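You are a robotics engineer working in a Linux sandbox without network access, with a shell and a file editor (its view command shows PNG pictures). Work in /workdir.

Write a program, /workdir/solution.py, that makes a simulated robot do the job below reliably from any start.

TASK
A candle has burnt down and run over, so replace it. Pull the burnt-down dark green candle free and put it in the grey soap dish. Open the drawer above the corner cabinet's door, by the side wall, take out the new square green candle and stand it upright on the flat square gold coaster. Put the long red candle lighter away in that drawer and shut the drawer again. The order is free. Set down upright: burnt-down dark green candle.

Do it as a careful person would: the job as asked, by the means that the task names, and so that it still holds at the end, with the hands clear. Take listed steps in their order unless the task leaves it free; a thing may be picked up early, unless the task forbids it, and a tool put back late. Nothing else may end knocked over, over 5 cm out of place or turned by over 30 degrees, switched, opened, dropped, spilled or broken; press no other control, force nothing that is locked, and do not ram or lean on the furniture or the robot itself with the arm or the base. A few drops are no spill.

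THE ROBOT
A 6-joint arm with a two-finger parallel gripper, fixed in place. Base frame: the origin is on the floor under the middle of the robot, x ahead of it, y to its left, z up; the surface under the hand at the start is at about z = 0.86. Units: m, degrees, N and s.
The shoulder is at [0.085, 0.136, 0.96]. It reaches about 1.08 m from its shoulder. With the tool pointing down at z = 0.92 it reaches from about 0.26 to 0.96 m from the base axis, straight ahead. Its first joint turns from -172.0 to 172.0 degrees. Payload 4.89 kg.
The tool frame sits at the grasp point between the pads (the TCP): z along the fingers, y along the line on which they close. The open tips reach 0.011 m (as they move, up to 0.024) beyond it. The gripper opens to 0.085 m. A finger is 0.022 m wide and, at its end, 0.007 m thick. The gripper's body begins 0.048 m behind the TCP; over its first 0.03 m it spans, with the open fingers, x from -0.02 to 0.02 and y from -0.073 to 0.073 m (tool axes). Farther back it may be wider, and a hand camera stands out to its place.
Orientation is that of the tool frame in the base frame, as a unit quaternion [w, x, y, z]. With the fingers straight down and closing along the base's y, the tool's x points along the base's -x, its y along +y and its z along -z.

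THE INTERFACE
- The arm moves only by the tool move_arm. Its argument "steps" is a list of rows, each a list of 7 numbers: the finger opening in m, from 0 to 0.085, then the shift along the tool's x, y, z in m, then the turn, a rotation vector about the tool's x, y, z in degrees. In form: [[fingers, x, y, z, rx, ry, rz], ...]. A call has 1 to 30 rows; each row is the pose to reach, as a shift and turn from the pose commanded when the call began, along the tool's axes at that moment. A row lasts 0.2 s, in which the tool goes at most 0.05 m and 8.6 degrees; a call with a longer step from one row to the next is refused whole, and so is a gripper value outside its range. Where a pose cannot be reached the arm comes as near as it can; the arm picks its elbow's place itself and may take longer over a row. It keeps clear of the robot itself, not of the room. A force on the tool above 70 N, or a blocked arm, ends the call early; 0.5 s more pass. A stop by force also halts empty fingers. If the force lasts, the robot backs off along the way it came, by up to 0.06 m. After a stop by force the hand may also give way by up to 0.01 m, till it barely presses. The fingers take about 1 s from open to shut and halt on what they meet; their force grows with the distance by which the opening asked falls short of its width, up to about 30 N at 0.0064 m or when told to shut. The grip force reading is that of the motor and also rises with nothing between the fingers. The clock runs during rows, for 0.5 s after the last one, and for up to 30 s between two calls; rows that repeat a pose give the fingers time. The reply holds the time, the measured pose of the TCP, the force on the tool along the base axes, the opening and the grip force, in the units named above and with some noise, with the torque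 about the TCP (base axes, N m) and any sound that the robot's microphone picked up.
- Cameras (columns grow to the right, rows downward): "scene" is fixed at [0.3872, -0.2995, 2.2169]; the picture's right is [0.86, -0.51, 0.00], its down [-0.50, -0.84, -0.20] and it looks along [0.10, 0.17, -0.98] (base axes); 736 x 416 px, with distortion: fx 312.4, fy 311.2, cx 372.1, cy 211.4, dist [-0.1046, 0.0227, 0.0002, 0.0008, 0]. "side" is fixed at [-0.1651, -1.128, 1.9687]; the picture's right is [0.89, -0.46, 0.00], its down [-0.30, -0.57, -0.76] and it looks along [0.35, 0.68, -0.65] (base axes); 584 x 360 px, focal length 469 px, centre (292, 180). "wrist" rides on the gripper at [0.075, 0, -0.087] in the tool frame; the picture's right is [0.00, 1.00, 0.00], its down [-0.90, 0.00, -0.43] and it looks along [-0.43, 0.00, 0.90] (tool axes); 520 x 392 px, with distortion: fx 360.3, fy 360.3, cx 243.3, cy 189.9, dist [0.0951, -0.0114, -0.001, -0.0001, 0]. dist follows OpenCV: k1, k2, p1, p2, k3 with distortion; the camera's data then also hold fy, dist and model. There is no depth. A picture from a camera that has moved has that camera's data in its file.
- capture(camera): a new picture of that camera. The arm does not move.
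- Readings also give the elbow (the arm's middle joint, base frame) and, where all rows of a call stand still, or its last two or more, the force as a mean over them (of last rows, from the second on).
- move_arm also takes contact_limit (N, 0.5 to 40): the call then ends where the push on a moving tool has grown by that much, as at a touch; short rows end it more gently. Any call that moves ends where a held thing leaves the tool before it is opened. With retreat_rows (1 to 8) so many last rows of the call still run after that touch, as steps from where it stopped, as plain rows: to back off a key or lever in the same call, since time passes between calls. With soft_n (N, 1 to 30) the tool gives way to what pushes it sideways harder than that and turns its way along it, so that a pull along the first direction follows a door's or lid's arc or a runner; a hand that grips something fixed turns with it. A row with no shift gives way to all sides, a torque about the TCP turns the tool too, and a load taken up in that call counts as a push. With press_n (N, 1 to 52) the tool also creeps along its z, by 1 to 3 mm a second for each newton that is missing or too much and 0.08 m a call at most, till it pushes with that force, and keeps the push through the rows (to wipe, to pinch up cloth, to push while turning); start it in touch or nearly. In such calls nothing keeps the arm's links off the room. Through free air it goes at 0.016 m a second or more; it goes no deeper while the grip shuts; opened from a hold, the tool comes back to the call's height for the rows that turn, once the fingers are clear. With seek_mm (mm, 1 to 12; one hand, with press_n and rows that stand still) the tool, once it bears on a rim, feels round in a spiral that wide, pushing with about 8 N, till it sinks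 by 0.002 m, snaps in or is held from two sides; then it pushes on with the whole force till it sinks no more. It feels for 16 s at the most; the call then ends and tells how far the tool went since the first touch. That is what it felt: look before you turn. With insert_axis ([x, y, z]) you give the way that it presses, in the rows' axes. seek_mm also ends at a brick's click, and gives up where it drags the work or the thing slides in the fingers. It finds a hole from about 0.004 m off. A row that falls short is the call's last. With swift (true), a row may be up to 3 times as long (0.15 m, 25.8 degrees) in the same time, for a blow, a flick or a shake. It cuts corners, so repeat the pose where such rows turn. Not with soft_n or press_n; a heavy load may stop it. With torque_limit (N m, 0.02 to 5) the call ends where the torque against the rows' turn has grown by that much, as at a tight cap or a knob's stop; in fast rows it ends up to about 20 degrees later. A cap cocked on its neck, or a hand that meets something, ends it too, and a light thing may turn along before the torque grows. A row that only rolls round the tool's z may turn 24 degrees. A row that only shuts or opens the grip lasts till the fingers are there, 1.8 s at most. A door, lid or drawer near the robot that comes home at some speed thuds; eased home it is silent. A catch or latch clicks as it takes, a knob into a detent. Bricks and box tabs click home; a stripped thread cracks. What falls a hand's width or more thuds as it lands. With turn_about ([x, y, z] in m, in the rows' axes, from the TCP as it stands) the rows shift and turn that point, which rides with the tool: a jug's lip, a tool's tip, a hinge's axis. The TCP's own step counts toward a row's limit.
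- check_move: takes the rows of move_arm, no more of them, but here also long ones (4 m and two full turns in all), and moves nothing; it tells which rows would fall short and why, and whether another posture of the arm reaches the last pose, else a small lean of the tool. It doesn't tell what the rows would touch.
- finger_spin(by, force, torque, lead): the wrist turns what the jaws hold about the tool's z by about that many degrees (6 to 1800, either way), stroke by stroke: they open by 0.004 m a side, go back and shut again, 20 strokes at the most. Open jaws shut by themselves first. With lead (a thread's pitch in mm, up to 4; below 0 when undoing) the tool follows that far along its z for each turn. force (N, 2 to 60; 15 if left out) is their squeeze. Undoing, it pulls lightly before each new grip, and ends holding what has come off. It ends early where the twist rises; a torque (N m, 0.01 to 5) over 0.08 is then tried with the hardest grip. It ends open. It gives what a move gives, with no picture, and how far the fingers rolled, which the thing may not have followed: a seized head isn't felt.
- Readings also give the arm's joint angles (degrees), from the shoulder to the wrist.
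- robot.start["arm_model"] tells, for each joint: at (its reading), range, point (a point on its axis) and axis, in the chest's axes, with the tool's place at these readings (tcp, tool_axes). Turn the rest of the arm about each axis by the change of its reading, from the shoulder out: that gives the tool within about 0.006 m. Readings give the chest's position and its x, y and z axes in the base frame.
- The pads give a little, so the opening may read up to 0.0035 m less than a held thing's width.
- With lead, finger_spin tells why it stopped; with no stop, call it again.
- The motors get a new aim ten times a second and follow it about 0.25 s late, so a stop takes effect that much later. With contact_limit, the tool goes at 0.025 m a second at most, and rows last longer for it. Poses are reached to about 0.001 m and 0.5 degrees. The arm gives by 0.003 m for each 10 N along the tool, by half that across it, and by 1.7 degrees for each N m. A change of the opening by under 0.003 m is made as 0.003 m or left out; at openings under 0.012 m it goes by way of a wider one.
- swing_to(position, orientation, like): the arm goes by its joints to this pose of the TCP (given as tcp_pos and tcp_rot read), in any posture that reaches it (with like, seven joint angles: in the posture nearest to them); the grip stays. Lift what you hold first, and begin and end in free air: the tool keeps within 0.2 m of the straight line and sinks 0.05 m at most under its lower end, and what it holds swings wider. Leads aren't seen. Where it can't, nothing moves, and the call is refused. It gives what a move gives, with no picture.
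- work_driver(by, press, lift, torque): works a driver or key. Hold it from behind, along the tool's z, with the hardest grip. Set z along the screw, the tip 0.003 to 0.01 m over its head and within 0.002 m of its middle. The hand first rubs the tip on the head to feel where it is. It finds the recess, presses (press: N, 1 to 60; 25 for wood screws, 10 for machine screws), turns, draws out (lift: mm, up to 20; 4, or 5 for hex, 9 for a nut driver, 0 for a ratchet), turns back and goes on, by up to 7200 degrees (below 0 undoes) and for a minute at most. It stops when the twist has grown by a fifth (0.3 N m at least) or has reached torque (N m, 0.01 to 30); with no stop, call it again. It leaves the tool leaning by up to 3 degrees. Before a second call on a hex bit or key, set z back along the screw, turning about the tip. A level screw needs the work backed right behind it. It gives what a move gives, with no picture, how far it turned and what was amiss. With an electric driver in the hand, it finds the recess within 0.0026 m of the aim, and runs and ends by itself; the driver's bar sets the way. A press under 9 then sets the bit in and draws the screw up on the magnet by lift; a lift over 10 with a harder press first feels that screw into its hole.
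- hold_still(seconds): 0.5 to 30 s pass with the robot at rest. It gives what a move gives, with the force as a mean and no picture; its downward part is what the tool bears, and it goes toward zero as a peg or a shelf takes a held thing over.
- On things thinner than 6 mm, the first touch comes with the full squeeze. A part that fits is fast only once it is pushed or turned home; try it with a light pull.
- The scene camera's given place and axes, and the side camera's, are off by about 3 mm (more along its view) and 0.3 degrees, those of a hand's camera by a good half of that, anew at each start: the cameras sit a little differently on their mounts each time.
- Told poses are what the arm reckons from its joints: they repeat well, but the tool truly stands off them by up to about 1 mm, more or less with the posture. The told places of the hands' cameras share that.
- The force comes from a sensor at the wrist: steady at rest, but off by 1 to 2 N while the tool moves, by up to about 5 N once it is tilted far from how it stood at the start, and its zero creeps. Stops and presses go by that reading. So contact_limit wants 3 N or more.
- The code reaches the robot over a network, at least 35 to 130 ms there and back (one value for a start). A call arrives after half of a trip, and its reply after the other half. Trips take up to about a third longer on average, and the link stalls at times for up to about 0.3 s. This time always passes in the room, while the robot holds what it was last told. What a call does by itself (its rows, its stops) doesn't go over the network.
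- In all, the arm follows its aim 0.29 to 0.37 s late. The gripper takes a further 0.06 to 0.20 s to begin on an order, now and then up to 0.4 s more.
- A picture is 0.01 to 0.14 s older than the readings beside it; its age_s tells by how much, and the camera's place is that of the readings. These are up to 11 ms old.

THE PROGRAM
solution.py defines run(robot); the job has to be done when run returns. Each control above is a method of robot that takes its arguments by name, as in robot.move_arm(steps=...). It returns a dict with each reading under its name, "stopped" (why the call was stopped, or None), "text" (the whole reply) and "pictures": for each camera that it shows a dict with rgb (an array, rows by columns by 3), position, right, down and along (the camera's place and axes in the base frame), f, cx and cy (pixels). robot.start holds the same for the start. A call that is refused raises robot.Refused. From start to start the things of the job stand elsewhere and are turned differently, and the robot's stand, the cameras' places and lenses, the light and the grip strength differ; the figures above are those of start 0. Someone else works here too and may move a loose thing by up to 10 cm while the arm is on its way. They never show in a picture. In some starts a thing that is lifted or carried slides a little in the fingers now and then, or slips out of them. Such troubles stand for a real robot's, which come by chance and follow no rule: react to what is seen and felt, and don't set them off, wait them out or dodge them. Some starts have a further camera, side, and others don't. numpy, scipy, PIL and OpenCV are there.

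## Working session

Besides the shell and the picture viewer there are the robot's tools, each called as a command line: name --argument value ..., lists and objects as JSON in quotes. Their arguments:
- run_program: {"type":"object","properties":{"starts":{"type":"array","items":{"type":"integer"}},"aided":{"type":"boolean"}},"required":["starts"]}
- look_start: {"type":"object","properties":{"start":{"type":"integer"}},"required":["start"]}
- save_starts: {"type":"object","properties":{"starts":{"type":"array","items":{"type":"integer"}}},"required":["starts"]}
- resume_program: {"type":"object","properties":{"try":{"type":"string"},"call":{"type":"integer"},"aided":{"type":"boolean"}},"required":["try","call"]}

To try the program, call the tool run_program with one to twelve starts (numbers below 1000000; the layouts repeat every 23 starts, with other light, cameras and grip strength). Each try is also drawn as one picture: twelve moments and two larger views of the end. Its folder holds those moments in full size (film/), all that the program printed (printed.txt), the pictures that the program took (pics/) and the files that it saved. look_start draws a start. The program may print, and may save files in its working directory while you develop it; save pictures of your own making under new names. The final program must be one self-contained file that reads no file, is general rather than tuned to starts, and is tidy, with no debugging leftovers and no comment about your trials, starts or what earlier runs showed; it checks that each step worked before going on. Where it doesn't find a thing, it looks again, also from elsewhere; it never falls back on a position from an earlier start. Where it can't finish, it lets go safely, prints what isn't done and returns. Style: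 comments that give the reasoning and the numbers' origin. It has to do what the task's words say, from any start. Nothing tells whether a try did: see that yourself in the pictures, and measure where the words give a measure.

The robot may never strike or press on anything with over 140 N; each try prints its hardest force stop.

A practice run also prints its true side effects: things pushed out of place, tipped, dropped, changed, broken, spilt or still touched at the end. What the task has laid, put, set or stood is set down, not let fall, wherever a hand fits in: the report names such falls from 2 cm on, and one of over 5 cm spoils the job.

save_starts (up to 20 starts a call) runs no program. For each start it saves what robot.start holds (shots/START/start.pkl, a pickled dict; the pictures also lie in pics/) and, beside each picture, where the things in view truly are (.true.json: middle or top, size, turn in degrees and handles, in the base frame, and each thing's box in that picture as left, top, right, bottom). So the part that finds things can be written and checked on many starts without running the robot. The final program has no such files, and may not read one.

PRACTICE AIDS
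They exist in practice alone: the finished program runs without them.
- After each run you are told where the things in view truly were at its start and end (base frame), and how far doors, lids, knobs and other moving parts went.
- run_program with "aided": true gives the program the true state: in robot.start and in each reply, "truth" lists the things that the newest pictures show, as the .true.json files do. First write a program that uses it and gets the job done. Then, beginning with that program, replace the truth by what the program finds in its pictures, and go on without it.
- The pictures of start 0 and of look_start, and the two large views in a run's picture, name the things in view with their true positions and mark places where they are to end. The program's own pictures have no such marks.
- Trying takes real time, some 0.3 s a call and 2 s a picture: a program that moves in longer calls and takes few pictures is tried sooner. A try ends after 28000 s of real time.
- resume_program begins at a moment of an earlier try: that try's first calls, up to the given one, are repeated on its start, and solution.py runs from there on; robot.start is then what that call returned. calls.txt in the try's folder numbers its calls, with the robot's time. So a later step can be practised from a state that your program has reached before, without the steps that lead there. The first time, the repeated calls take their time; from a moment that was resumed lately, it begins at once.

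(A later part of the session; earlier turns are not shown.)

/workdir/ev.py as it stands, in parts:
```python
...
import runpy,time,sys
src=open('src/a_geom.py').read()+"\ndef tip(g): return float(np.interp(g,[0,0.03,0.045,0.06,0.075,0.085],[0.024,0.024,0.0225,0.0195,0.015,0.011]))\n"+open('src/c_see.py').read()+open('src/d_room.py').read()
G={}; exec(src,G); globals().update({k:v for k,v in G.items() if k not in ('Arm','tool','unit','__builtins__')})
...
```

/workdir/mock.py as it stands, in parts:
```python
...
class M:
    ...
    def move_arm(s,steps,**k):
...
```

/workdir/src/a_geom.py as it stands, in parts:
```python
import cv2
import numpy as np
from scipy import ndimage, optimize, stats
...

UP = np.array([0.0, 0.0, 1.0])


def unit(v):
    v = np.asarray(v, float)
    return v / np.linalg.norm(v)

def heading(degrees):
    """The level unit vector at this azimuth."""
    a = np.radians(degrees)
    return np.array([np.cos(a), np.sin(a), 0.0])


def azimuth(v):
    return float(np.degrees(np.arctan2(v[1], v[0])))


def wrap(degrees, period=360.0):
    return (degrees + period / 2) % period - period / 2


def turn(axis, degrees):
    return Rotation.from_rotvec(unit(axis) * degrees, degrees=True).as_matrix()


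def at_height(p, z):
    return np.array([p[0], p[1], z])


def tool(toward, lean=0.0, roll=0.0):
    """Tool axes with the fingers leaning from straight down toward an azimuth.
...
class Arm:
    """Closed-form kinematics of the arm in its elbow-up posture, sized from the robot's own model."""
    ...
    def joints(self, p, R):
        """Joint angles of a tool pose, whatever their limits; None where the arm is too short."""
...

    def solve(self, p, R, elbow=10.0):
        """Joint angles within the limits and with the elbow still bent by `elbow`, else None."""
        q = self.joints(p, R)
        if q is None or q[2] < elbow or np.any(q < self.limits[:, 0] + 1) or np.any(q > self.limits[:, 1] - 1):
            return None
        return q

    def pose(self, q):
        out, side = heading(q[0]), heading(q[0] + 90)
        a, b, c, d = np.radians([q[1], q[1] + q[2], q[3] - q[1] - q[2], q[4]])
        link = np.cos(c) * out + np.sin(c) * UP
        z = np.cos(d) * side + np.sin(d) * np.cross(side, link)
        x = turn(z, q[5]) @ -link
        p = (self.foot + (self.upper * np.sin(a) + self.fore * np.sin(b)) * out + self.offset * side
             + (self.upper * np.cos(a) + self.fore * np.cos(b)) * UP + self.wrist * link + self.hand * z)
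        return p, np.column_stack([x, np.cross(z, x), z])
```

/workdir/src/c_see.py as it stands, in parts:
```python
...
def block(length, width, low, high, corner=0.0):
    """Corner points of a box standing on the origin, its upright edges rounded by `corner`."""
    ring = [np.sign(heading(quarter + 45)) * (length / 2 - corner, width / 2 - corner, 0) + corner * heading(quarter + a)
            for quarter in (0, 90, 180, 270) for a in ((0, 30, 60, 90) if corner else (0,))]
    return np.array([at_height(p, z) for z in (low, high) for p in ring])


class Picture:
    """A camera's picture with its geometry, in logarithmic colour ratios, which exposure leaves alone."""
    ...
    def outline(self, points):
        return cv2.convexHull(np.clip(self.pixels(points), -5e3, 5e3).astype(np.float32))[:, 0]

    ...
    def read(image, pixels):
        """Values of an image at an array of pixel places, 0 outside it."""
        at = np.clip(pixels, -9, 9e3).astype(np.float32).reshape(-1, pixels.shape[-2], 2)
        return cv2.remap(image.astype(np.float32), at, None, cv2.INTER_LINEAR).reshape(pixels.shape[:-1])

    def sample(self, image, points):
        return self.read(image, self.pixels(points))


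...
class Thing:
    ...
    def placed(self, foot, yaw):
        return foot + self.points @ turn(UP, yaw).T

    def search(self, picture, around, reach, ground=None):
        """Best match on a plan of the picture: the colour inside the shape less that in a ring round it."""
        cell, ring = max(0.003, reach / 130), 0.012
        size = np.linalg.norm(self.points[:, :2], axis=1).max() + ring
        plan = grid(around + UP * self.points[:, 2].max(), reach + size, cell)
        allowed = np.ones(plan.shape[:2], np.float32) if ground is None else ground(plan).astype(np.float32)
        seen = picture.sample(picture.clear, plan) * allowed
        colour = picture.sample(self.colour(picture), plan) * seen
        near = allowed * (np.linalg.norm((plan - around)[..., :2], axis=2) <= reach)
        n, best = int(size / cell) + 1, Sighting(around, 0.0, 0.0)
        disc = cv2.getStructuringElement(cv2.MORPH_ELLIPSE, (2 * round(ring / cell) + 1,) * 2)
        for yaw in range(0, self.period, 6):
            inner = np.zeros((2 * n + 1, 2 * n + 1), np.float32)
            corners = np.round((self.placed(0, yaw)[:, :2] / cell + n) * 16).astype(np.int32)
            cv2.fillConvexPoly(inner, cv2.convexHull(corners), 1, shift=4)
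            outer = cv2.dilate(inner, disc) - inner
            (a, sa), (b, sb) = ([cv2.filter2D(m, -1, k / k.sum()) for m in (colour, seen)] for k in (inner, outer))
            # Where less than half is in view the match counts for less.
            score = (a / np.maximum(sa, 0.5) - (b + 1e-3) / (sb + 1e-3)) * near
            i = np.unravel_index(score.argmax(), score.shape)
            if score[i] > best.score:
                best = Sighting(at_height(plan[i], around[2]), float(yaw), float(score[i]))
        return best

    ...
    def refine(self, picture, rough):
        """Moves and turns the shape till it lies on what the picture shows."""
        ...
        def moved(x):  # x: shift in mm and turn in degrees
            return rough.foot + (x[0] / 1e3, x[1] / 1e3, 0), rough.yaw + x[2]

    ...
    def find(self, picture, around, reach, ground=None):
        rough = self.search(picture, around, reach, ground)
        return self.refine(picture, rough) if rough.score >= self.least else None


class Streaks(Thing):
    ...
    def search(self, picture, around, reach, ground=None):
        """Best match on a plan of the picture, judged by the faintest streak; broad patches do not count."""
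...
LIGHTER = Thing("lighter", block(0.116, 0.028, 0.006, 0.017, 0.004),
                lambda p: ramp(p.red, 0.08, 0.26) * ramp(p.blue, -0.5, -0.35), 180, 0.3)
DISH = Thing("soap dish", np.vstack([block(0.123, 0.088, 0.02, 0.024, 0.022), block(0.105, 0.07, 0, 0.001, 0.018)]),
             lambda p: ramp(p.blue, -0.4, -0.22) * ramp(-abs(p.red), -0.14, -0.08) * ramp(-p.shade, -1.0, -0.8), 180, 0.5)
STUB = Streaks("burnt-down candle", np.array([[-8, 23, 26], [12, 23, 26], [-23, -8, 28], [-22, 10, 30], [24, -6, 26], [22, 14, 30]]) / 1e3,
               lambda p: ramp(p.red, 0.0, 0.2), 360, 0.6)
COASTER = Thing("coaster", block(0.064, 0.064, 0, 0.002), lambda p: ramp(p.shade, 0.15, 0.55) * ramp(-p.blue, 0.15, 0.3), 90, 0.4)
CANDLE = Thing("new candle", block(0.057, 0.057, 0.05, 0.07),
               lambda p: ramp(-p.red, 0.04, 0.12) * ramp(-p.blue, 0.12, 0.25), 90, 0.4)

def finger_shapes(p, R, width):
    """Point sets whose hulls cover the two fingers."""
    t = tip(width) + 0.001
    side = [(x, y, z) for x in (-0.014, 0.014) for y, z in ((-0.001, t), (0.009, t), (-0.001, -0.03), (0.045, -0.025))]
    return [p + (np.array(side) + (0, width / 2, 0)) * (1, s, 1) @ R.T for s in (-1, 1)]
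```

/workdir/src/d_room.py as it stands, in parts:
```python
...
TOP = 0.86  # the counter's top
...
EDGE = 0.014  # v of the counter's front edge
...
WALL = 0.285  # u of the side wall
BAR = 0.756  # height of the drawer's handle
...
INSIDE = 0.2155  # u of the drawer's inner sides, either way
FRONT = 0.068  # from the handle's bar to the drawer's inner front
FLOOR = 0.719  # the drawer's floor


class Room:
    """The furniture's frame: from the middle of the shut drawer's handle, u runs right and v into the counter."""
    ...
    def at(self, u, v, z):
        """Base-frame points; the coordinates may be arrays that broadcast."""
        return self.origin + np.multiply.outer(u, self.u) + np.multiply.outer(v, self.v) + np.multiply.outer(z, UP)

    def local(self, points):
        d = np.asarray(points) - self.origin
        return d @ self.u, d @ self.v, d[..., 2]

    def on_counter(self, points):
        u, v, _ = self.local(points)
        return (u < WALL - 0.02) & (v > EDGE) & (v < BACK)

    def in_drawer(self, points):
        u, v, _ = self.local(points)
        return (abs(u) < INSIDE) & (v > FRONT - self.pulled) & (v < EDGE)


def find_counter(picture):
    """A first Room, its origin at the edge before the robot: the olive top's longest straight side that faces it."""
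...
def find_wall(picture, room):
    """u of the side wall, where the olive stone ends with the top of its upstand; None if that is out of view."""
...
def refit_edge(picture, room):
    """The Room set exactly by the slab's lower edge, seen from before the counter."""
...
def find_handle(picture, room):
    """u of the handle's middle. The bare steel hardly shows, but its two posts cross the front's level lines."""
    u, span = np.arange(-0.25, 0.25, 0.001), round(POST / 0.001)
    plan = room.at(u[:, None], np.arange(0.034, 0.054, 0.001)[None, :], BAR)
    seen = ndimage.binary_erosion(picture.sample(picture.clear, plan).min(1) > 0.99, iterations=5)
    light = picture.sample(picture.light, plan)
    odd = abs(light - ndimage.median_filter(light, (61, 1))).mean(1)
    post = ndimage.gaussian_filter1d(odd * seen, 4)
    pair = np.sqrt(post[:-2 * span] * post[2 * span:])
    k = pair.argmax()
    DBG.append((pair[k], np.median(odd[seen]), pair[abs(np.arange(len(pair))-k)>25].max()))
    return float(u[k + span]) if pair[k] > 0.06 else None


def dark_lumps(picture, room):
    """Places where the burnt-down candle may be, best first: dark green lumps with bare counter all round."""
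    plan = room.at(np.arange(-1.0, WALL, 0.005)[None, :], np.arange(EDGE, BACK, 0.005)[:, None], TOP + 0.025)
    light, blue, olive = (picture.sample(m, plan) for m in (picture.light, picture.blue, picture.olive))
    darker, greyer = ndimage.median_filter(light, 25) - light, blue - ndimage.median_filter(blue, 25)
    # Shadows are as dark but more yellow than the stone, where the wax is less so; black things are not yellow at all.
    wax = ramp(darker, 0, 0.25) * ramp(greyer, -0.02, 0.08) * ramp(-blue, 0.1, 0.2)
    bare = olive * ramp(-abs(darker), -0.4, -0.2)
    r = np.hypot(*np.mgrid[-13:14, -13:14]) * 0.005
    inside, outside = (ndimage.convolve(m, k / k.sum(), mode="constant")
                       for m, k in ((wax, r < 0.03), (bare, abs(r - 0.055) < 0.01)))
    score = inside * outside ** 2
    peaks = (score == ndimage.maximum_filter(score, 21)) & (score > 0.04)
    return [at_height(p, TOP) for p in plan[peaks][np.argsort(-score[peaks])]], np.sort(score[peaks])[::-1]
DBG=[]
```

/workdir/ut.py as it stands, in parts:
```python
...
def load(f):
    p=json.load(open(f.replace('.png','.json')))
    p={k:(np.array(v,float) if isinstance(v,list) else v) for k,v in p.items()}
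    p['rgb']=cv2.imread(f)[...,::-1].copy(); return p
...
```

View /workdir/v/a.png

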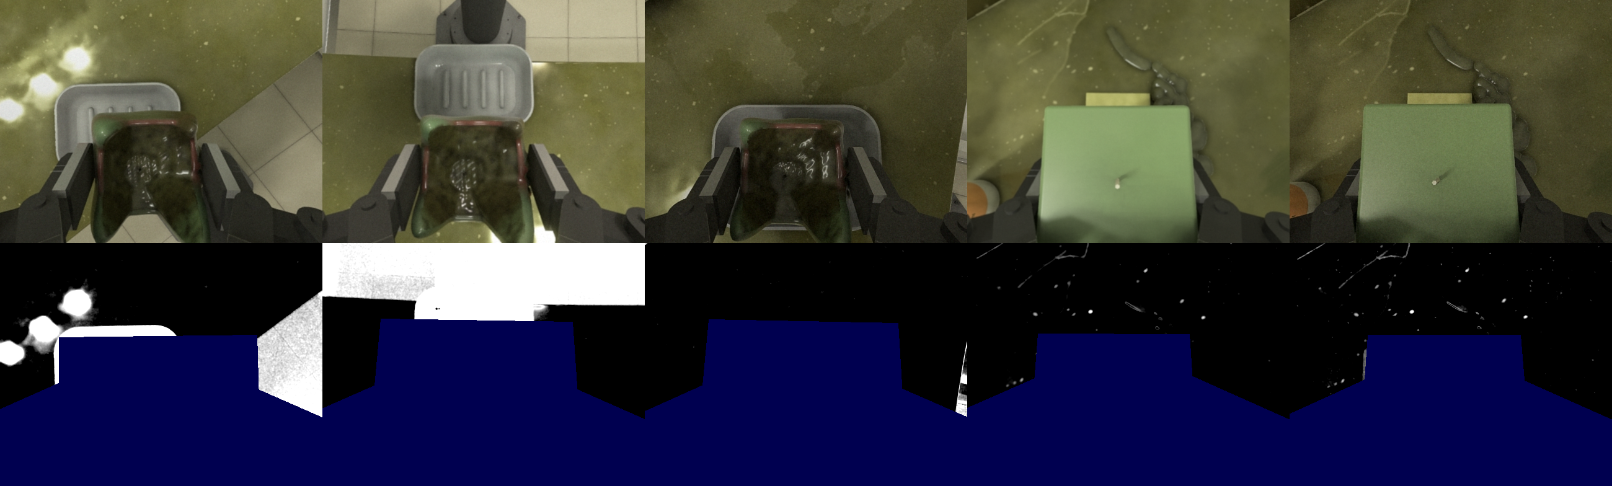

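```bash
cd /workdir && python3 - <<'E'
s=open('src/a_geom.py').read()
a=s.index("    def solve(self, p, R, elbow=10.0):"); b=s.index("    def pose(self, q):")
s=s[:a]+'''    def solve(self, p, R, elbow=10.0):
        """Joint angles within the limits and with the elbow still bent by `elbow`, else None."""
        q = self.joints(p, R)
        if q is None or q[2] < elbow or np.any(q < self.limits[:, 0] + 1) or np.any(q > self.limits[:, 1] - 1):
            return None
        # The robot's own mast, as check_move reports it: turned left, the upper arm cannot lean back far.
        if q[0] < -92 or q[1] < np.interp(q[0], [10, 35, 50, 90, 110], [-45, -20, -14, -8, 0]):
            return None
        return q

    def ease(self, p, R, wrist=0.0):
        """The pose with R leaned and turned as little as the reach needs, the last joint staying on the side of `wrist`."""
        across = np.cross(heading(azimuth(p - self.foot)), UP)
        for lean, swing in sorted(itertools.product(range(-40, 51, 2), range(-30, 31, 2)), key=lambda c: np.abs(c).sum()):
            eased = turn(across, lean) @ turn(UP, swing) @ R
            q = self.solve(p, eased, elbow=8)
            if q is not None and abs(q[5] - wrist) < 200:
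                return p, eased
        raise Trouble("a place is out of reach")

'''+s[b:]
s=s.replace("import cv2\n","import itertools\n\nimport cv2\n",1)
s=s.replace('''UP = np.array([0.0, 0.0, 1.0])
''','''UP = np.array([0.0, 0.0, 1.0])


class Trouble(Exception):
    """A step did not work out; the message says why."""
''')
open('src/a_geom2.py','w').write(s)

s=open('src/c_see.py').read()
s=s[:s.index('def finger_shapes')].rstrip()+'\n'
s=s.replace('''    def search(self, picture, around, reach, ground=None):
        """Best match on a plan of the picture: the colour''','''    def search(self, picture, around, reach, ground=None, part=0.5):
        """Best match on a plan of the picture: the colour''')
s=s.replace('''            # Where less than half is in view the match counts for less.
            score = (a / np.maximum(sa, 0.5)''','''            # Where less than `part` of it is in view the match counts for less.
            score = (a / np.maximum(sa, part)''')
open('src/c_see2.py','w').write(s)

s=open('src/d_room.py').read()
s=s.replace(", np.sort(score[peaks])[::-1]\nDBG=[]\n","\n").replace("    DBG.append((pair[k], np.median(odd[seen]), pair[abs(np.arange(len(pair))-k)>25].max()))\n","")
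s=s.replace('''FLOOR = 0.719  # the drawer's floor
''','''FLOOR = 0.719  # the drawer's floor
SIDES, PANEL = 0.795, 0.825  # tops of the drawer's sides and of its front panel
CROWDED = 0.36  # v behind which bottles and other tall things stand
''')
s=s.replace('''    def in_drawer(self, points):
        u, v, _ = self.local(points)
        return (abs(u) < INSIDE) & (v > FRONT - self.pulled) & (v < EDGE)
''','''    def on_front(self, points):
        return self.on_counter(points) & (self.local(points)[1] < CROWDED)

    def in_drawer(self, points):
        u, v, _ = self.local(points)
        return (abs(u) < INSIDE) & (v > FRONT - self.pulled) & (v < EDGE)

    def clearance(self, balls):
        """Least distance of balls (x, y, z, radius) from the counter, the wall and the open drawer's walls."""
        front, outside = FRONT - self.pulled, INSIDE + 0.012
        boxes = np.array([[-2, EDGE, 0, WALL, 1, TOP], [WALL, -2, 0, 1, 2, 2],
                          [-0.25, front - 0.033, 0, 0.25, front - 0.012, PANEL],
                          [-outside, front - 0.012, 0, outside, front, SIDES],
                          [INSIDE, front, 0, outside, EDGE, SIDES], [-outside, front, 0, -INSIDE, EDGE, SIDES]])
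        centres = np.stack(self.local(balls[:, :3]), -1)[:, None]
        gap = np.maximum(boxes[:, :3] - centres, centres - boxes[:, 3:])
        return (np.linalg.norm(np.maximum(gap, 0), axis=2) + np.minimum(gap.max(2), 0) - balls[:, 3:]).min()
''')
s+='''

def free_strip(picture, room):
    """v of a strip across the open drawer with nothing on it. Things show as edges; the shadows run along u."""
    v = np.arange(FRONT + 0.005 - room.pulled, EDGE - 0.03, 0.002)
    plan = room.at(np.arange(-0.18, 0.18, 0.002)[None, :], v[:, None], FLOOR + 0.01)
    seen = ndimage.binary_erosion(picture.sample(picture.clear, plan) > 0.99, np.ones((1, 9)))
    edges = abs(ndimage.gaussian_filter(picture.sample(picture.light, plan), 1, order=(0, 1))) * seen
    busy = ndimage.maximum_filter1d(edges.max(1), 33)  # 0.066 m: the lighter between the opened fingers
    # The gripper's body, 0.073 m to either side, has to pass the counter's edge and the drawer's front.
    fits = (v < EDGE - 0.09) & (v > FRONT - room.pulled + 0.07)
    quiet = fits & (busy <= busy[fits].min() + 0.01)
    return float(v[ndimage.distance_transform_edt(quiet).argmax()])
'''
open('src/d_room2.py','w').write(s)
E
cat > src/b_hand2.py <<'E'


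def tip(opening):
    """How far the fingertips stand beyond the TCP; they swing forward as they shut."""
    return float(np.interp(opening, [0.03, 0.045, 0.06, 0.075, 0.085], [0.024, 0.0225, 0.0195, 0.015, 0.011]))


def hand_balls(p, R, opening):
    """Balls (x, y, z, radius) that fill the fingers, the gripper's body and the camera."""
    end, half = tip(opening), opening / 2
    finger = [(half + 0.003, end - d, 0.005) for d in (0.005, 0.015, 0.03)]
    finger += [(half + 0.018, end - 0.05, 0.013), (0.045 + 0.18 * opening, -0.08, 0.014), (0.02, -0.07, 0.02)]
    balls = [(x, side * y, z, r) for y, z, r in finger for side in (-1, 1) for x in (-0.006, 0.006)]
    balls += [(0, 0, z, 0.04) for z in np.arange(-0.11, -0.29, -0.025)]
    balls = np.array(balls + [(-0.04, 0, -0.102, 0.021), (0.08, 0, -0.1, 0.022)])
    return np.column_stack([p + balls[:, :3] @ R.T, balls[:, 3]])


def aim(R, point, height, slant):
    """TCP place at this height from which the wrist camera sees the point `slant` degrees off the tool's axis."""
    eye, ray = R @ (0.075, 0, -0.087), R @ turn((0, 1, 0), -slant) @ UP
    return point - eye - ray * (point[2] - height - eye[2]) / ray[2]


class Load:
    """A thing in the fingers. With the tool at the same lean and roll it is upright, whichever way the tool faces."""

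    def __init__(self, hand, foot, body, lean, roll):
        self.offset, self.body = hand.R.T @ (foot - hand.p), (body - hand.p) @ hand.R
        self.lean, self.roll, self.width = lean, roll, hand.width

    def pose(self, foot, toward):
        R = tool(toward, self.lean, self.roll)
        return foot - R @ self.offset, R


class Hand:
    """Moves the tool along paths given in the base frame and keeps the latest readings."""

    def __init__(self, robot):
        self.robot, self.arm = robot, Arm(robot.start)
        self.opening, self.load = 0.085, None
        self.note(robot.start)

    def note(self, reply):
        w, x, y, z = reply["tcp_rot"]
        self.p, self.R = np.array(reply["tcp_pos"]), Rotation.from_quat([x, y, z, w]).as_matrix()
        self.q = np.array(reply["joint angles"])[self.arm.real]
        self.width, self.force = reply["gripper_width"], np.array(reply["wrist_force"])
        self.stopped = reply["stopped"]

    def send(self, rows, **options):
        try:
            self.note(self.robot.move_arm(steps=[[float(x) for x in (self.opening, *row)] for row in rows], **options))
        except self.robot.Refused as refusal:
            raise Trouble(f"a move was refused: {refusal}")

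    def follow(self, poses, **options):
        """Runs through the poses, one to a row. False if it ended at a touch that contact_limit asked for."""
        while poses:
            rows = []
            for p, R in poses[:30]:
                spin = Rotation.from_matrix(self.R.T @ R).as_rotvec(degrees=True)
                if rows and np.linalg.norm(spin) > 165:  # a rotation vector flips over at 180 degrees
                    break
                rows.append((*(self.R.T @ (p - self.p)), *spin))
            poses = poses[len(rows):]
            self.send(rows, **options)
            if self.load and (self.width < self.load.width - 0.015 or "left the tool" in (self.stopped or "")):
                self.load = None
                raise Trouble("it slipped out of the fingers")
            if self.stopped and "contact_limit" not in options:
                raise Trouble(f"the arm was stopped: {self.stopped}")
            if self.stopped:
                return False
        return True

    def line(self, p, R=None, step=0.03, **options):
        R = self.R if R is None else R
        spin = Rotation.from_matrix(self.R.T @ R).as_rotvec()
        n = int(max(1, np.ceil(np.linalg.norm(p - self.p) / step), np.ceil(np.degrees(np.linalg.norm(spin)) / 5)))
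        return self.follow([(self.p + (p - self.p) * k / n, self.R @ Rotation.from_rotvec(spin * k / n).as_matrix())
                            for k in range(1, n + 1)], **options)

    def travel(self, *stops):
        """Goes through the poses on straight lines, turning as the joints do so that the wrist never unwinds."""
        fine, p0, q0 = [], self.p, self.q
        for p1, R1 in stops:
            q1 = self.arm.solve(p1, R1, elbow=4)
            if q1 is None:
                raise Trouble("a place is out of reach")
            for t in np.linspace(0, 1, 201)[1:]:
                swung, R = self.arm.pose(q0 + (q1 - q0) * t)
                straight = p0 + (p1 - p0) * t
                # Where the line leaves the arm's reach, keep as near to it as the reach allows.
                share = next((s for s in np.linspace(0, 1, 21)
                              if self.arm.solve(straight + (swung - straight) * s, R, elbow=4) is not None), 1)
                fine.append((straight + (swung - straight) * share, R))
            p0, q0 = p1, q1
        poses, p, R = [], self.p, self.R
        for (p1, R1), (p2, R2) in zip(fine, fine[1:]):  # rows of 0.04 m and 7 degrees, inside the robot's limits
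            if np.linalg.norm(p2 - p) > 0.04 or np.trace(R.T @ R2) < 1 + 2 * np.cos(np.radians(7)):
                p, R = p1, R1
                poses.append((p, R))
        self.follow(poses + [fine[-1]])
        if np.linalg.norm(self.p - p0) > 0.01:
            raise Trouble("the arm fell short of a place")

    def rise(self, height):
        if self.p[2] < height - 0.005:
            self.travel(self.arm.ease(at_height(self.p, height), self.R, self.q[5]))

    def grip(self, opening):
        self.opening = opening
        self.send([np.zeros(6)] * 2)
        return self.width

    def release(self):
        """Opens by 0.005 m a side: enough to come away freely, and little enough for tight places."""
        self.load = None
        self.grip(min(self.width + 0.01, 0.085))

    def look(self, camera="wrist"):
        """A new picture, with the fingers and what they hold marked as hiding the view."""
        end, half = tip(self.width) + 0.001, self.width / 2
        finger = np.array([(x, half + y, z) for x in (-0.014, 0.014)
                           for y, z in ((-0.001, end), (0.009, end), (-0.001, -0.03), (0.045, -0.025))])
        shapes = [finger, finger * (1, -1, 1)] + ([self.load.body] if self.load else [])
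        return Picture(self.robot.capture(camera=camera)["pictures"][camera], [self.p + s @ self.R.T for s in shapes])
E
cat > src/e_job.py <<'E'


CLEAR = 1.06  # the empty hand travels this high: its tips pass over the bottles, which reach 1.015
CARRY = 1.0  # carried at this height, a thing passes over all that lies on the counter's front half
PULL = 0.40  # drawn out this far, the drawer has room for the hand behind the things in it
ON_COASTER, IN_DISH = TOP + 0.002, TOP + 0.009  # heights at which a candle's foot comes to rest
TRIES = 5


class Job:
    """The steps of the job. Each raises Trouble unless its own check shows that it worked."""

    def __init__(self, robot):
        self.hand = Hand(robot)
        self.arm, self.room = self.hand.arm, None
        self.last = {}  # where each thing was last seen or held
        self.coaster = self.shut_at = None

    # Getting about

    def go(self, p, R):
        """Up, across and down to a pose. The hand turns only over the free front of the counter, off the wall."""
        hand, room = self.hand, self.room
        wrist = self.arm.joints(p, R)[5]
        height = CARRY if hand.load else CLEAR
        if np.linalg.norm((p - hand.p)[:2]) < 0.08 and abs(wrist - hand.q[5]) < 30 and hand.p[2] > p[2] - 0.03:
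            return hand.travel((p, R))

        def lane(point):
            u, v, _ = room.local(point)
            return room.at(min(u, 0.0), min(v, CROWDED - 0.06), height)

        hand.rise(min(height, CARRY))
        way = [(lane(hand.p), hand.R, hand.q[5]), (lane(p), R, wrist), (at_height(p, max(p[2], CARRY)), R, wrist)]
        hand.travel(*(self.arm.ease(*stop) for stop in way), (p, R))

    def view(self, point):
        """A wrist picture of a place, taken from the travelling height."""
        toward = azimuth(point - self.arm.foot)
        for lean in sorted(range(-40, 45, 5), key=abs):
            R = tool(toward, lean)
            p = aim(R, point, CLEAR, 20)
            if self.arm.solve(p, R) is not None:
                self.hand.opening = 0.085
                self.go(p, R)
                return self.hand.look()
        raise Trouble("a place is out of sight")

    def choose(self, options, opening):
        """The best of (cost, p, R, ...) that the arm reaches: well clear of the furniture, with little to turn."""
        rated = []
        for option in options:
            cost, p, R = option[:3]
            q = self.arm.solve(p, R, elbow=12)
            if q is not None and self.arm.solve(p + 0.025 * UP, R, elbow=6) is not None:
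                gap = self.room.clearance(hand_balls(p, R, opening)) if p[2] < TOP else 1
                if gap > 0:
                    rated.append((cost + 4000 * max(0.012 - gap, 0) + abs(q[5] - self.hand.q[5]) / 100, option))
        if not rated:
            raise Trouble("the hand cannot get at it")
        return min(rated, key=lambda r: r[0])[1][1:]

    # Finding things

    def park(self):
        """Off the counter, out of the scene camera's way, with the wrist camera facing the corner."""
        self.go(self.room.at(-0.05, -0.16, 1.1), tool(self.room.inward - 50))

    def survey(self):
        hand = self.hand
        scene = hand.look("scene")
        room = find_counter(scene) or find_counter(hand.look())
        if room is None:
            raise Trouble("the counter was not found")
        wall = find_wall(scene, room)
        for along in (0.4, 0.5, 0.6):  # where the scene camera misses the wall, look for it along the edge
            if wall is None:
                hand.travel((room.at(along, -0.1, 1.1), tool(room.inward - 60, 15)))
                wall = find_wall(hand.look(), room)
        if wall is None:
            raise Trouble("the side wall was not found")
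        self.room = Room(room.inward, room.at(wall - WALL, 0, 0))
        for along in (0, -0.05, 0.05):
            hand.travel((self.room.at(along, -0.15, 1.0), tool(room.inward)))
            picture = hand.look()
            room = refit_edge(picture, self.room) or self.room
            middle = find_handle(picture, room)
            if room is not self.room and middle is not None:
                self.room = Room(room.inward, room.at(middle, 0, 0))
                return
        raise Trouble("the drawer's handle was not found")

    def spot(self, thing, picture, point, reach):
        """The thing near a point, on the counter or in the drawer, whichever matches better."""
        room = self.room
        levels = [(TOP, room.on_counter)] + [(FLOOR, room.in_drawer)] * (thing is not DISH and room.pulled > 0.1)
        best = max((thing.search(picture, at_height(point, z), reach, ground) for z, ground in levels), key=lambda s: s.score)
        return thing.refine(picture, best) if best.score >= thing.least else None

    def hints(self, thing):
        """Places worth a look: where it was last, where the scene camera sees it, then all over in turn."""
        room = self.room
        if thing in self.last:
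            yield self.last[thing]
        if thing is CANDLE:
            yield room.at(0, FRONT + 0.13 - room.pulled, FLOOR)
        self.park()
        scene = self.hand.look("scene")
        if thing is STUB:
            yield from dark_lumps(scene, room)[:3]
        elif (rough := thing.search(scene, room.at(-0.4, 0.2, TOP), 0.6, room.on_front)).score >= thing.least:
            yield rough.foot
        yield from (room.at(u, 0.18, TOP) for u in (-0.65, -0.45, -0.25, 0.0))
        yield from (room.at(u, -0.17, FLOOR) for u in (0.08, -0.08))

    def seek(self, thing):
        for place in self.hints(thing):
            seen = self.spot(thing, self.view(place), place, 0.16)
            if seen:
                self.last[thing] = seen.foot
                return seen
        raise Trouble(f"the {thing.name} was not found")

    def look_again(self, thing, seen, reach=0.13):
        """A new sighting from where the hand is, and whether it shows the thing still in its place."""
        now = self.spot(thing, self.hand.look(), seen.foot, reach)
        if now is None:
            raise Trouble(f"the {thing.name} is no longer where it was")
        self.last[thing] = now.foot
        return now, np.linalg.norm(now.foot - seen.foot) < 0.012 and abs(wrap(now.yaw - seen.yaw, thing.period)) < 10

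    # Taking and setting down

    def reach_for(self, thing, grasps, opening):
        """Brings the open fingers round a thing, with a look at each stage on the way down in case it is moved."""
        hand, seen = self.hand, self.seek(thing)
        stages = [0.13, 0.07]  # the lower one still keeps the fingertips over the tallest thing's top
        for _ in range(8):
            p, R, *grasp = self.choose(grasps(seen), opening)
            if not stages:
                break
            hand.opening = opening
            self.go(*self.arm.ease(p + stages[0] * UP, R, self.arm.joints(p, R)[5]))
            seen, stays = self.look_again(thing, seen)
            stages = stages[1:] if stays else [0.13, 0.07]
        else:
            raise Trouble(f"the {thing.name} does not stay in one place")
        if not (hand.line(p + 0.025 * UP, R, contact_limit=8) and hand.line(p, R, contact_limit=8)):
            if hand.p[2] > p[2] + 0.005:
                raise Trouble(f"the fingers met something over the {thing.name}")
            hand.line(hand.p + 0.002 * UP)
        if not self.look_again(thing, seen, 0.05)[1]:
            raise Trouble(f"the {thing.name} is not between the fingers")
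        return seen, grasp

    def close_on(self, thing, width):
        if abs(self.hand.grip(0) - width) > 0.007:
            raise Trouble(f"the fingers shut to {self.hand.width:.3f} m, not on the {thing.name}")

    def set_down(self, p, R):
        """Lowers the load till it bears, and lets go. It may have slid down in the fingers by up to 0.012 m."""
        hand = self.hand
        # Rows of 1.5 mm, since the arm stops 0.25 s late and stiffens by 3 N a millimetre.
        if hand.line(p + 0.016 * UP, R, contact_limit=6) and hand.line(p - 0.012 * UP, R, step=0.0015, contact_limit=4):
            raise Trouble("nothing bore it where it was to stand")
        if hand.p[2] > p[2] + 0.012:
            raise Trouble("it met something on the way down")
        hand.release()

    # The steps

    def move_drawer(self, pulled):
        """Takes the bar between the fingers and slides the drawer along its runners."""
        hand, room = self.hand, self.room
        # Leaning 55 degrees keeps the fingers under the slab; turned by 20, the wrist keeps off the wall.
        R = tool(room.inward, 55, 90) @ turn((0, 1, 0), -20)
        bar = room.at(0, -room.pulled, BAR)
        hand.opening = 0.045
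        self.go(room.at(-0.03, -room.pulled - 0.1, CARRY), tool(room.inward - 90, 10))
        hand.travel((bar - 0.09 * R[:, 2], R))
        hand.line(bar - 0.035 * R[:, 2], R)
        try:
            hand.line(bar, R, contact_limit=8)
            if not 0.006 < hand.grip(0) < 0.02:  # the bar reads 0.011
                raise Trouble("the fingers missed the drawer's handle")
            held, before = hand.p, room.pulled
            try:
                if pulled:
                    hand.line(held - (pulled - before) * room.v, step=0.02)
                else:  # the last of the way slowly, so that it comes home without a thud
                    hand.line(held + (before - 0.015) * room.v, step=0.02)
                    hand.line(held + (before + 0.006) * room.v, step=0.0015, contact_limit=12)
            finally:
                room.pulled = before - (hand.p - held) @ room.v
            if hand.width < 0.006 or abs(room.pulled - pulled) > (0.02 if pulled else 0.003):
                raise Trouble("the drawer did not go all the way")
        finally:
            hand.grip(0.045)
            hand.line(hand.p - 0.08 * R[:, 2])

    def open_drawer(self):
        self.move_drawer(PULL)

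    def shut_drawer(self):
        if self.room.pulled > 0.001:
            self.move_drawer(0)

    def stow_lighter(self):
        hand, room = self.hand, self.room

        def grasps(seen):  # across the middle of the red body, the fingertips 0.003 m over what it lies on
            for toward, lean in itertools.product((seen.yaw, seen.yaw + 180), (0, 10, -10, 20, -20)):
                yield abs(lean), seen.foot + (0.003 + tip(0.028) + abs(lean) * 1e-4) * UP, tool(toward, lean), lean

        if not hand.load:
            self.strip = free_strip(self.view(room.at(0, FRONT + 0.16 - room.pulled, FLOOR)), room)
            seen, (lean,) = self.reach_for(LIGHTER, grasps, 0.05)
            self.close_on(LIGHTER, 0.028)
            hand.load = Load(hand, seen.foot, LIGHTER.placed(seen.foot, seen.yaw), lean, 0)
        # The nozzle ends 0.165 m from the body's middle, so in the drawer's middle it fits either way round.
        goal = room.at(0, self.strip, FLOOR)
        p, R = self.choose([(0, *hand.load.pose(goal, room.inward + way)) for way in (90, -90)], 0.04)
        self.go(p + 0.04 * UP, R)
        self.set_down(p, R)
        self.last[LIGHTER] = goal
        hand.rise(0.93)
        seen = self.spot(LIGHTER, hand.look(), goal, 0.1)
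        if seen is None or np.linalg.norm(seen.foot - goal) > 0.04:
            raise Trouble("the lighter does not lie in the drawer as it was laid")

    def far_leans(self, faces, steepest=10):
        """Ways to hold a square thing with the camera on top, as (cost, azimuth, lean).

        The coaster is near the end of the arm's reach, so the fingers have to lean outward. The last joint
        stops 6 degrees short of this roll, so the jaws may have to meet the faces a little askew.
        """
        for face, skew, lean in itertools.product(faces, range(-12, 13, 2), range(steepest, 46, 2)):
            yield abs(skew) + 0.3 * lean, face + skew, lean

    def pull_stub(self):
        hand = self.hand

        def grasps(seen):
            # It narrows upward, so take it low, by the sides, toward the end where its two tall corners stand.
            for cost, toward, lean in self.far_leans((seen.yaw + 90, seen.yaw - 90)):
                c, s = np.cos(np.radians(lean)), np.sin(np.radians(lean))
                p = seen.foot + (0.006 + tip(0.06) * c + 0.011 * s) * UP - (0.018 + 0.012 * s) * heading(seen.yaw + 90)
                yield cost + 10 * (abs(wrap(toward - seen.yaw - 90)) > 90), p, tool(toward, lean, 180), lean

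        seen, (lean,) = self.reach_for(STUB, grasps, 0.08)
        self.coaster = self.coaster or seen
        before = hand.p
        self.close_on(STUB, 0.061)
        if np.linalg.norm(hand.force[:2]) > 6:  # stuck fast, it has drawn the hand over: give in by that much
            hand.line(hand.p + at_height(hand.p - before, 0))
            hand.grip(0)
        corners = [(x, y, z) for x in (-0.031, 0.031) for y, z in ((0.031, 0), (0.029, 0.038), (-0.031, 0), (-0.026, 0.064))]
        foot, held = at_height(seen.foot, ON_COASTER), hand.p
        hand.load = Load(hand, foot, foot + np.array(corners) @ turn(UP, seen.yaw).T, lean, 180)
        # The wax holds with up to 20 N, nearly all that the pads' friction gives: pull straight up, 2 mm a call.
        for _ in range(15):
            hand.line(hand.p + 0.002 * UP)
            free = hand.p[2] > held[2] + 0.005 and hand.force[2] > -3
            if free or hand.width < hand.load.width - 0.002:
                break
        if free and hand.width > hand.load.width - 0.002:
            return
        if free:  # on its shoulders it would not stay in the fingers: stand it down for a better hold
            hand.line(held - 0.005 * UP, step=0.0015, contact_limit=4)
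        hand.release()
        raise Trouble("the fingers slid up the burnt-down candle")

    def discard_stub(self):
        hand, room = self.hand, self.room
        if not hand.load:
            self.dish = self.seek(DISH)
            self.pull_stub()
        for _ in range(6):
            # The jaws open along the dish, where there is room for them.
            ways = [(abs(skew) + 30 * (side % 180 == 0), *hand.load.pose(at_height(self.dish.foot, IN_DISH), self.dish.yaw + side + skew))
                    for side in (90, -90, 0, 180) for skew in (0, 4, -4, 8, -8)]
            p, R = self.choose(ways, 0.07)
            self.go(*self.arm.ease(aim(R, self.dish.foot, p[2] + 0.12, 9), R, self.arm.joints(p, R)[5]))
            before = self.dish
            self.dish, stays = self.look_again(DISH, before)
            if stays:
                p, R = self.choose([(cost, p + self.dish.foot - before.foot, turn(UP, wrap(self.dish.yaw - before.yaw, 180)) @ R)
                                    for cost, p, R in ways], 0.07)
                self.go(p + 0.04 * UP, R)
                # From here only the rim shows round the candle, but that tells whether the dish is still there.
                if DISH.search(hand.look(), self.dish.foot, 0.006, room.on_counter, 0.05).score >= DISH.least:
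                    break
        else:
            raise Trouble("the soap dish does not stay in one place")
        self.set_down(p, R)
        self.last[STUB] = self.dish.foot
        hand.rise(CARRY)
        picture = hand.look()
        stub = STUB.find(picture, at_height(self.dish.foot, IN_DISH), 0.05)
        if stub is None:
            raise Trouble("the burnt-down candle does not stand where it was set")
        cv2.fillConvexPoly(picture.clear, picture.outline(stub.foot + block(0.06, 0.06, 0, 0.04) @ turn(UP, stub.yaw).T).astype(np.int32), 0)
        dish = DISH.search(picture, self.dish.foot, 0.1, room.on_counter, 0.2)
        if dish.score < DISH.least or np.any(abs(turn(UP, -dish.yaw) @ (stub.foot - dish.foot))[:2] > (0.03, 0.015)):
            raise Trouble("the burnt-down candle is not in the soap dish")

    def stand_candle(self):
        hand = self.hand

        def over_coaster():
            """The way to hold a candle on the coaster, as (azimuth, lean), with its sides along the coaster's."""
            foot, outward = self.coaster.foot, azimuth(self.coaster.foot - self.arm.foot)
            face = outward + wrap(self.coaster.yaw - outward, 90)
            return self.choose([(cost, foot + 0.042 * UP, tool(toward, lean, 180), toward, lean)
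                                for cost, toward, lean in self.far_leans([face])], 0.07)

        if not hand.load:
            self.last.setdefault(COASTER, self.coaster.foot)
            if CANDLE not in self.last:
                self.coaster = self.seek(COASTER)
                p, R, _, _ = over_coaster()
                self.go(*self.arm.ease(p + 0.1 * UP, R, self.arm.joints(p, R)[5]))
                self.coaster, _ = self.look_again(COASTER, self.coaster)
            lean = over_coaster()[3]

            def grasps(seen):  # just over its middle, leaning as it will on the coaster
                for toward in seen.yaw + np.arange(0, 360, 90):
                    for skew in (0, 6, -6):
                        yield abs(skew), seen.foot + 0.04 * UP - 0.003 * heading(toward), tool(toward + skew, lean, 180)

            seen, _ = self.reach_for(CANDLE, grasps, 0.08)
            self.close_on(CANDLE, 0.06)
            hand.load = Load(hand, seen.foot, seen.foot + block(0.059, 0.059, -0.003, 0.07) @ turn(UP, seen.yaw).T, lean, 180)
        for _ in range(4):
            toward = over_coaster()[2]
            p, R = hand.load.pose(at_height(self.coaster.foot, ON_COASTER), toward)
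            self.go(*self.arm.ease(aim(R, self.coaster.foot, p[2] + 0.08, 9), R, self.arm.joints(p, R)[5]))
            now, stays = self.look_again(COASTER, self.coaster)
            if stays:
                break
            self.coaster = now
        self.go(p + 0.025 * UP, R)
        self.set_down(p, R)
        self.last[CANDLE] = self.coaster.foot
        hand.rise(p[2] + 0.1)
        picture = hand.look()
        seen = CANDLE.find(picture, at_height(self.coaster.foot, ON_COASTER), 0.05)
        if seen is None or np.linalg.norm((seen.foot - self.coaster.foot)[:2]) > 0.006:
            raise Trouble("the new candle does not stand on the middle of the coaster")

    # Carrying on after trouble

    def back_off(self, thing):
        """Comes up clear. Fingers that hold nothing known open first, so that they drag nothing along."""
        hand = self.hand
        if not hand.load and hand.opening == 0:
            if thing:
                self.last[thing] = at_height(hand.p, TOP if self.room.on_counter(hand.p) else FLOOR)
            if hand.width > 0.005:
                hand.release()
        hand.rise(CARRY)

    def attempt(self, step, thing=None):
        """Runs a step till it works. Returns None, or why it was given up."""
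        for _ in range(TRIES):
            try:
                return step()
            except Trouble as trouble:
                reason = str(trouble)
                print("trying again:", reason)
            try:
                self.back_off(thing)
            except Trouble as trouble:
                print("while backing off:", trouble)
        return reason


def run(robot):
    job = Job(robot)
    for what, step, thing in (("find the drawer", job.survey, None), ("open the drawer", job.open_drawer, None),
                              ("put the lighter away", job.stow_lighter, LIGHTER),
                              ("put the burnt-down candle in the dish", job.discard_stub, STUB),
                              ("stand the new candle on the coaster", job.stand_candle, CANDLE),
                              ("shut the drawer", job.shut_drawer, None), ("clear the hand away", job.park, None)):
        reason = job.attempt(step, thing)
        if reason:
            print(f"Not done: {what} ({reason}).")
            return
E
cat > src/z_dev.py <<'E'


import pickle as _pk, sys as _sys
np.set_printoptions(precision=4,suppress=True,linewidth=200)
_n=[0]; _job=[None]
def NOTE(*a):
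    with open('log.txt','a') as f: print(*a,file=f)
def _where():
    f=_sys._getframe(2); L=[]
    while f:
        if isinstance(f.f_locals.get('self'),Job) and f.f_code.co_name not in ('attempt','go') or f.f_code.co_name=='run': L.append(f.f_code.co_name)
        f=f.f_back
    return [l for l in L if l!='run'] or ['run']
_note=Hand.note
def _lognote(s,r):
    _note(s,r); s.time=r['time']; room=_job[0] and _job[0].room
    NOTE(' ',_where()[0],'t',r['time'],'uvz' if room else 'p',np.array(room.local(s.p)) if room else s.p,'q',s.q.round(),'F',r['wrist_force'],'w',r['gripper_width'],*[l for l in r['text'].split('\n') if l.split(':')[0] not in ('time','tcp_pos','tcp_rot','wrist_force','moment','gripper_width','gripper_force','joint angles','elbow','chest position','chest axes',"joints allow a turn about the tool's z of",'mean force')][:3] if r['time'] else '')
Hand.note=_lognote
class _Spy:
    def __init__(s,robot): s.r=robot; s.start=robot.start; s.Refused=robot.Refused; s.move_arm=robot.move_arm
    def capture(s,camera):
        reply=s.r.capture(camera=camera); h=_job[0].hand; room=_job[0].room; _n[0]+=1; w=_where(); tag=w[-1]+'-'+w[0]
        NOTE('look',_n[0],camera,tag)
        _pk.dump(dict(pic=reply['pictures'][camera],truth=reply.get('truth'),tag=tag,camera=camera,p=h.p,R=h.R,width=h.width,time=h.time,body=h.load and h.load.body,room=room and (room.inward,room.origin,room.pulled)),open(f'cap{_n[0]:03d}_{camera}_{tag}.pkl','wb'))
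        return reply
def _spy(cls,name):
    f=getattr(cls,name)
    def g(s,*a,**k):
        r=f(s,*a,**k); room=_job[0].room
        NOTE('   ',name,s.name,np.array(room.local(r.foot)),round(r.yaw-room.inward,1),round(r.score,2)); return r
    setattr(cls,name,g)
_spy(Thing,'search'); _spy(Streaks,'search'); _spy(Thing,'refine')
_init=Job.__init__
def _jinit(s,robot): _job[0]=None; _init(s,_Spy(robot)); _job[0]=s
Job.__init__=_jinit
_print=print
def print(*a,**k):
    if 'file' in k: return _print(*a,**k)
    NOTE('PRINT',*a); _print(_job[0].hand.time,*a)
E
mkdir -p old && mv src/a_geom.py src/b_hand.py src/c_see.py src/d_room.py old/ && for f in a_geom b_hand c_see d_room; do mv src/${f}2.py src/$f.py; done
cat > build.sh <<'E'
#!/bin/sh
cd /workdir; cat src/a_geom.py src/c_see.py src/d_room.py src/b_hand.py src/e_job.py > final.py
if [ "$1" = final ]; then cp final.py solution.py; else cat final.py src/z_dev.py > solution.py; fi
python3 -c "import runpy; runpy.run_path('/workdir/solution.py')"
E
chmod +x build.sh; ./build.sh; wc -l final.py
```

```text
944 final.py
```

run_program --starts '[2]'

```text
start 2: the program crashed; ended at 42 s after 18 calls; force stops 0; side effects: none; picture: runs/022_start2/film.png
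truly, at the start (base frame, m): burnt-down candle middle [1.009, 0.2, 0.894], turned -81.0 degrees; soap dish middle [0.639, -0.116, 0.872], turned 35.0 degrees; corner cabinet drawer middle [0.887, -0.039, 0.737], slid to 0.0 (shut 0.0, open 0.615); candle coaster middle [1.008, 0.202, 0.861], turned -81.0 degrees; candle lighter middle [0.31, 0.266, 0.87], turned -162.0 degrees; candle lid middle [0.651, 0.403, 0.923], turned -45.0 degrees; lighter button middle [0.328, 0.272, 0.884], slid to -0.0 (shut 0.0, open 0.005); candle snuffer middle [0.476, 0.462, 0.877], turned 133.0 degrees; jar candle middle [0.651, 0.403, 0.893], turned -45.0 degrees; plastic scraper middle [0.657, 0.183, 0.867], turned -41.0 degrees; tealight holder middle [0.576, 0.484, 0.873], turned -45.0 degrees; mouthwash cap middle [0.802, 0.279, 0.97], turned -85.0 degrees; soap pump middle [0.826, 0.23, 1.003], slid to -0.0 (shut 0.0, open 0.009); spray bottle middle [0.566, 0.601, 0.995], turned -60.0 degrees; mouthwash bottle middle [0.802, 0.279, 0.918], turned -85.0 degrees; top vanity drawer middle [0.51, 0.34, 0.742], slid to 0.0 (shut 0.0, open 0.615)
truly, at the end (base frame, m): burnt-down candle middle [1.009, 0.2, 0.894], turned -81.0 degrees; soap dish middle [0.639, -0.116, 0.872], turned 35.0 degrees; corner cabinet drawer middle [0.606, -0.32, 0.737], slid to 0.398 (shut 0.0, open 0.615); new square candle middle [0.525, -0.446, 0.754], turned -66.0 degrees; candle coaster middle [1.008, 0.202, 0.861], turned -81.0 degrees; candle lighter middle [0.31, 0.266, 0.87], turned -162.0 degrees; corner cabinet drawer inside top [0.656, -0.27, 0.72], turned -45.0 degrees; lighter button middle [0.328, 0.272, 0.884], slid to -0.0 (shut 0.0, open 0.005); lighter safety slide middle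 [0.376, 0.288, 0.882], slid to 0.0 (shut 0.0, open 0.01); candle snuffer middle [0.476, 0.462, 0.877], turned 133.0 degrees; candle lid middle [0.651, 0.403, 0.923], turned -45.0 degrees; top vanity drawer middle [0.51, 0.34, 0.742], slid to 0.0 (shut 0.0, open 0.615); tealight holder middle [0.576, 0.484, 0.873], turned -45.0 degrees; plastic scraper middle [0.657, 0.183, 0.867], turned -41.0 degrees; jar candle middle [0.651, 0.403, 0.893], turned -45.0 degrees; sponge middle [0.41, 0.622, 0.876]
truly, parts that move: corner cabinet drawer slides from 0 (shut) to 615 (open) mm: 0 at the start, 0 to 398 on the way, 398 at the end; lighter button slides from 0 (shut) to 5 (open) mm: -0 at the start, -0 to -0 on the way, -0 at the end; soap pump slides from 0 (shut) to 9 (open) mm: -0 at the start, -0 to -0 on the way, -0 at the end; top vanity drawer slides from 0 (shut) to 615 (open) mm: 0 at the start, 0 to 0 on the way, 0 at the end; vanity light switch turns from -25 (shut) to 25 (open) degrees: 25 at the start, 25 to 25 on the way, 25 at the end; corner cabinet door turns from 0 (shut) to 108 (open) degrees: 0 at the start, 0 to 0 on the way, 0 at the end; lighter safety slide slides from 0 (shut) to 10 (open) mm: 0 at the start, 0 to 0 on the way, 0 at the end
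Traceback (most recent call last):
  File "solution.py", line 941, in run
    reason = job.attempt(step, thing)
  File "solution.py", line 923, in attempt
    return step()
  File "solution.py", line 773, in stow_lighter
    seen, (lean,) = self.reach_for(LIGHTER, grasps, 0.05)
                    ~~~~~~~~~~~~~~^^^^^^^^^^^^^^^^^^^^^^^
  File "solution.py", line 692, in reach_for
    hand, seen = self.hand, self.seek(thing)
                            ~~~~~~~~~^^^^^^^
  File "solution.py", line 674, in seek
    seen = self.spot(thing, self.view(place), place, 0.16)
  File "solution.py", line 652, in spot
    levels = [(TOP, room.on_counter)] + [(FLOOR, room.in_drawer)] * (thing is not DISH and room.pulled > 0.1)
                                        ~~~~~~~~~~~~~~~~~~~~~~~~~~^~~~~~~~~~~~~~~~~~~~~~~~~~~~~~~~~~~~~~~~~~~
TypeError: can't multiply sequence by non-int of type 'numpy.bool'
```

```bash
cd /workdir && wc -l src/[a-e]_*.py && python3 - <<'E'
s=open('src/e_job.py').read()
s=s.replace('''        levels = [(TOP, room.on_counter)] + [(FLOOR, room.in_drawer)] * (thing is not DISH and room.pulled > 0.1)
''','''        levels = [(TOP, room.on_counter)] + ([] if thing in (DISH, COASTER) else [(FLOOR, room.in_drawer)])
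''')
open('src/e_job.py','w').write(s)
E
./build.sh; cut -c1-200 runs/022_start2/log.txt
```

```text
  116 src/a_geom.py
  129 src/b_hand.py
  171 src/c_see.py
  140 src/d_room.py
  388 src/e_job.py
  944 total
  __init__ t 0.0 p [0.5003 0.2802 1.1185] q [18.  2. 92. 94. 90. 18.] F [0.0, 0.0, 0.0] w 0.0853
look 1 scene survey-survey
  survey t 5.0 uvz [ 0.0003 -0.1499  1.0001] q [-48.  18.  90. 108.  90. -94.] F [0.5, 0.5, 0.0] w 0.0853
look 2 wrist survey-survey
  move_drawer t 9.7 uvz [-0.0309 -0.0995  0.9999] q [-44.  12. 102. 123.  90.   1.] F [0.4, 0.0, -0.2] w 0.0451
  move_drawer t 12.2 uvz [-0.0303 -0.0708  0.8049] q [-62.  39. 124. 174.  34.  -0.] F [1.3, -0.4, -0.9] w 0.0451
  move_drawer t 13.3 uvz [-0.0119 -0.0266  0.7749] q [-56.  47. 119. 185.  35.  10.] F [1.4, -0.4, -0.4] w 0.0451
  move_drawer t 15.3 uvz [ 0.0001 -0.0003  0.7557] q [-53.  51. 115. 190.  36.  15.] F [0.9, 0.1, -0.8] w 0.0451
  move_drawer t 17.1 uvz [-0.0005 -0.0002  0.7552] q [-53.  51. 115. 190.  36.  15.] F [-0.5, -2.1, -0.3] w 0.0111
  move_drawer t 22.0 uvz [ 0.0007 -0.3979  0.755 ] q [-90.  46.  99. 116.  38. -49.] F [2.1, 4.4, -0.2] w 0.0111
  move_drawer t 23.9 uvz [ 0.0007 -0.3979  0.755 ] q [-90.  46. 100. 116.  38. -49.] F [1.2, 0.2, -0.5] w 0.0447
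  move_drawer t 25.2 uvz [-0.026  -0.4615  0.7993] q [-96.  42.  96. 102.  41. -56.] F [1.4, -0.3, -0.9] w 0.0447
  view t 28.6 uvz [-0.0254 -0.46    0.9993] q [-92.  37.  68.  57.  52. -72.] F [1.0, -1.1, -0.9] w 0.0848
  view t 32.1 uvz [-0.08   -0.1805  1.0612] q [-52.   5.  96. 101.  90. -14.] F [-0.1, -0.1, -0.1] w 0.0848
look 3 wrist stow_lighter-view
  park t 34.9 uvz [-0.0497 -0.1599  1.1007] q [-50.   8.  87.  96.  90. -45.] F [0.0, 0.3, 0.0] w 0.0848
look 4 scene stow_lighter-hints
    search lighter [-0.6055  0.17    0.86  ] -26.8 0.8
  view t 41.4 uvz [-0.6057  0.1421  1.0627] q [ 24. -17. 116.  99.  90. -20.] F [0.3, 0.0, -0.1] w 0.0848
look 5 wrist stow_lighter-view
```

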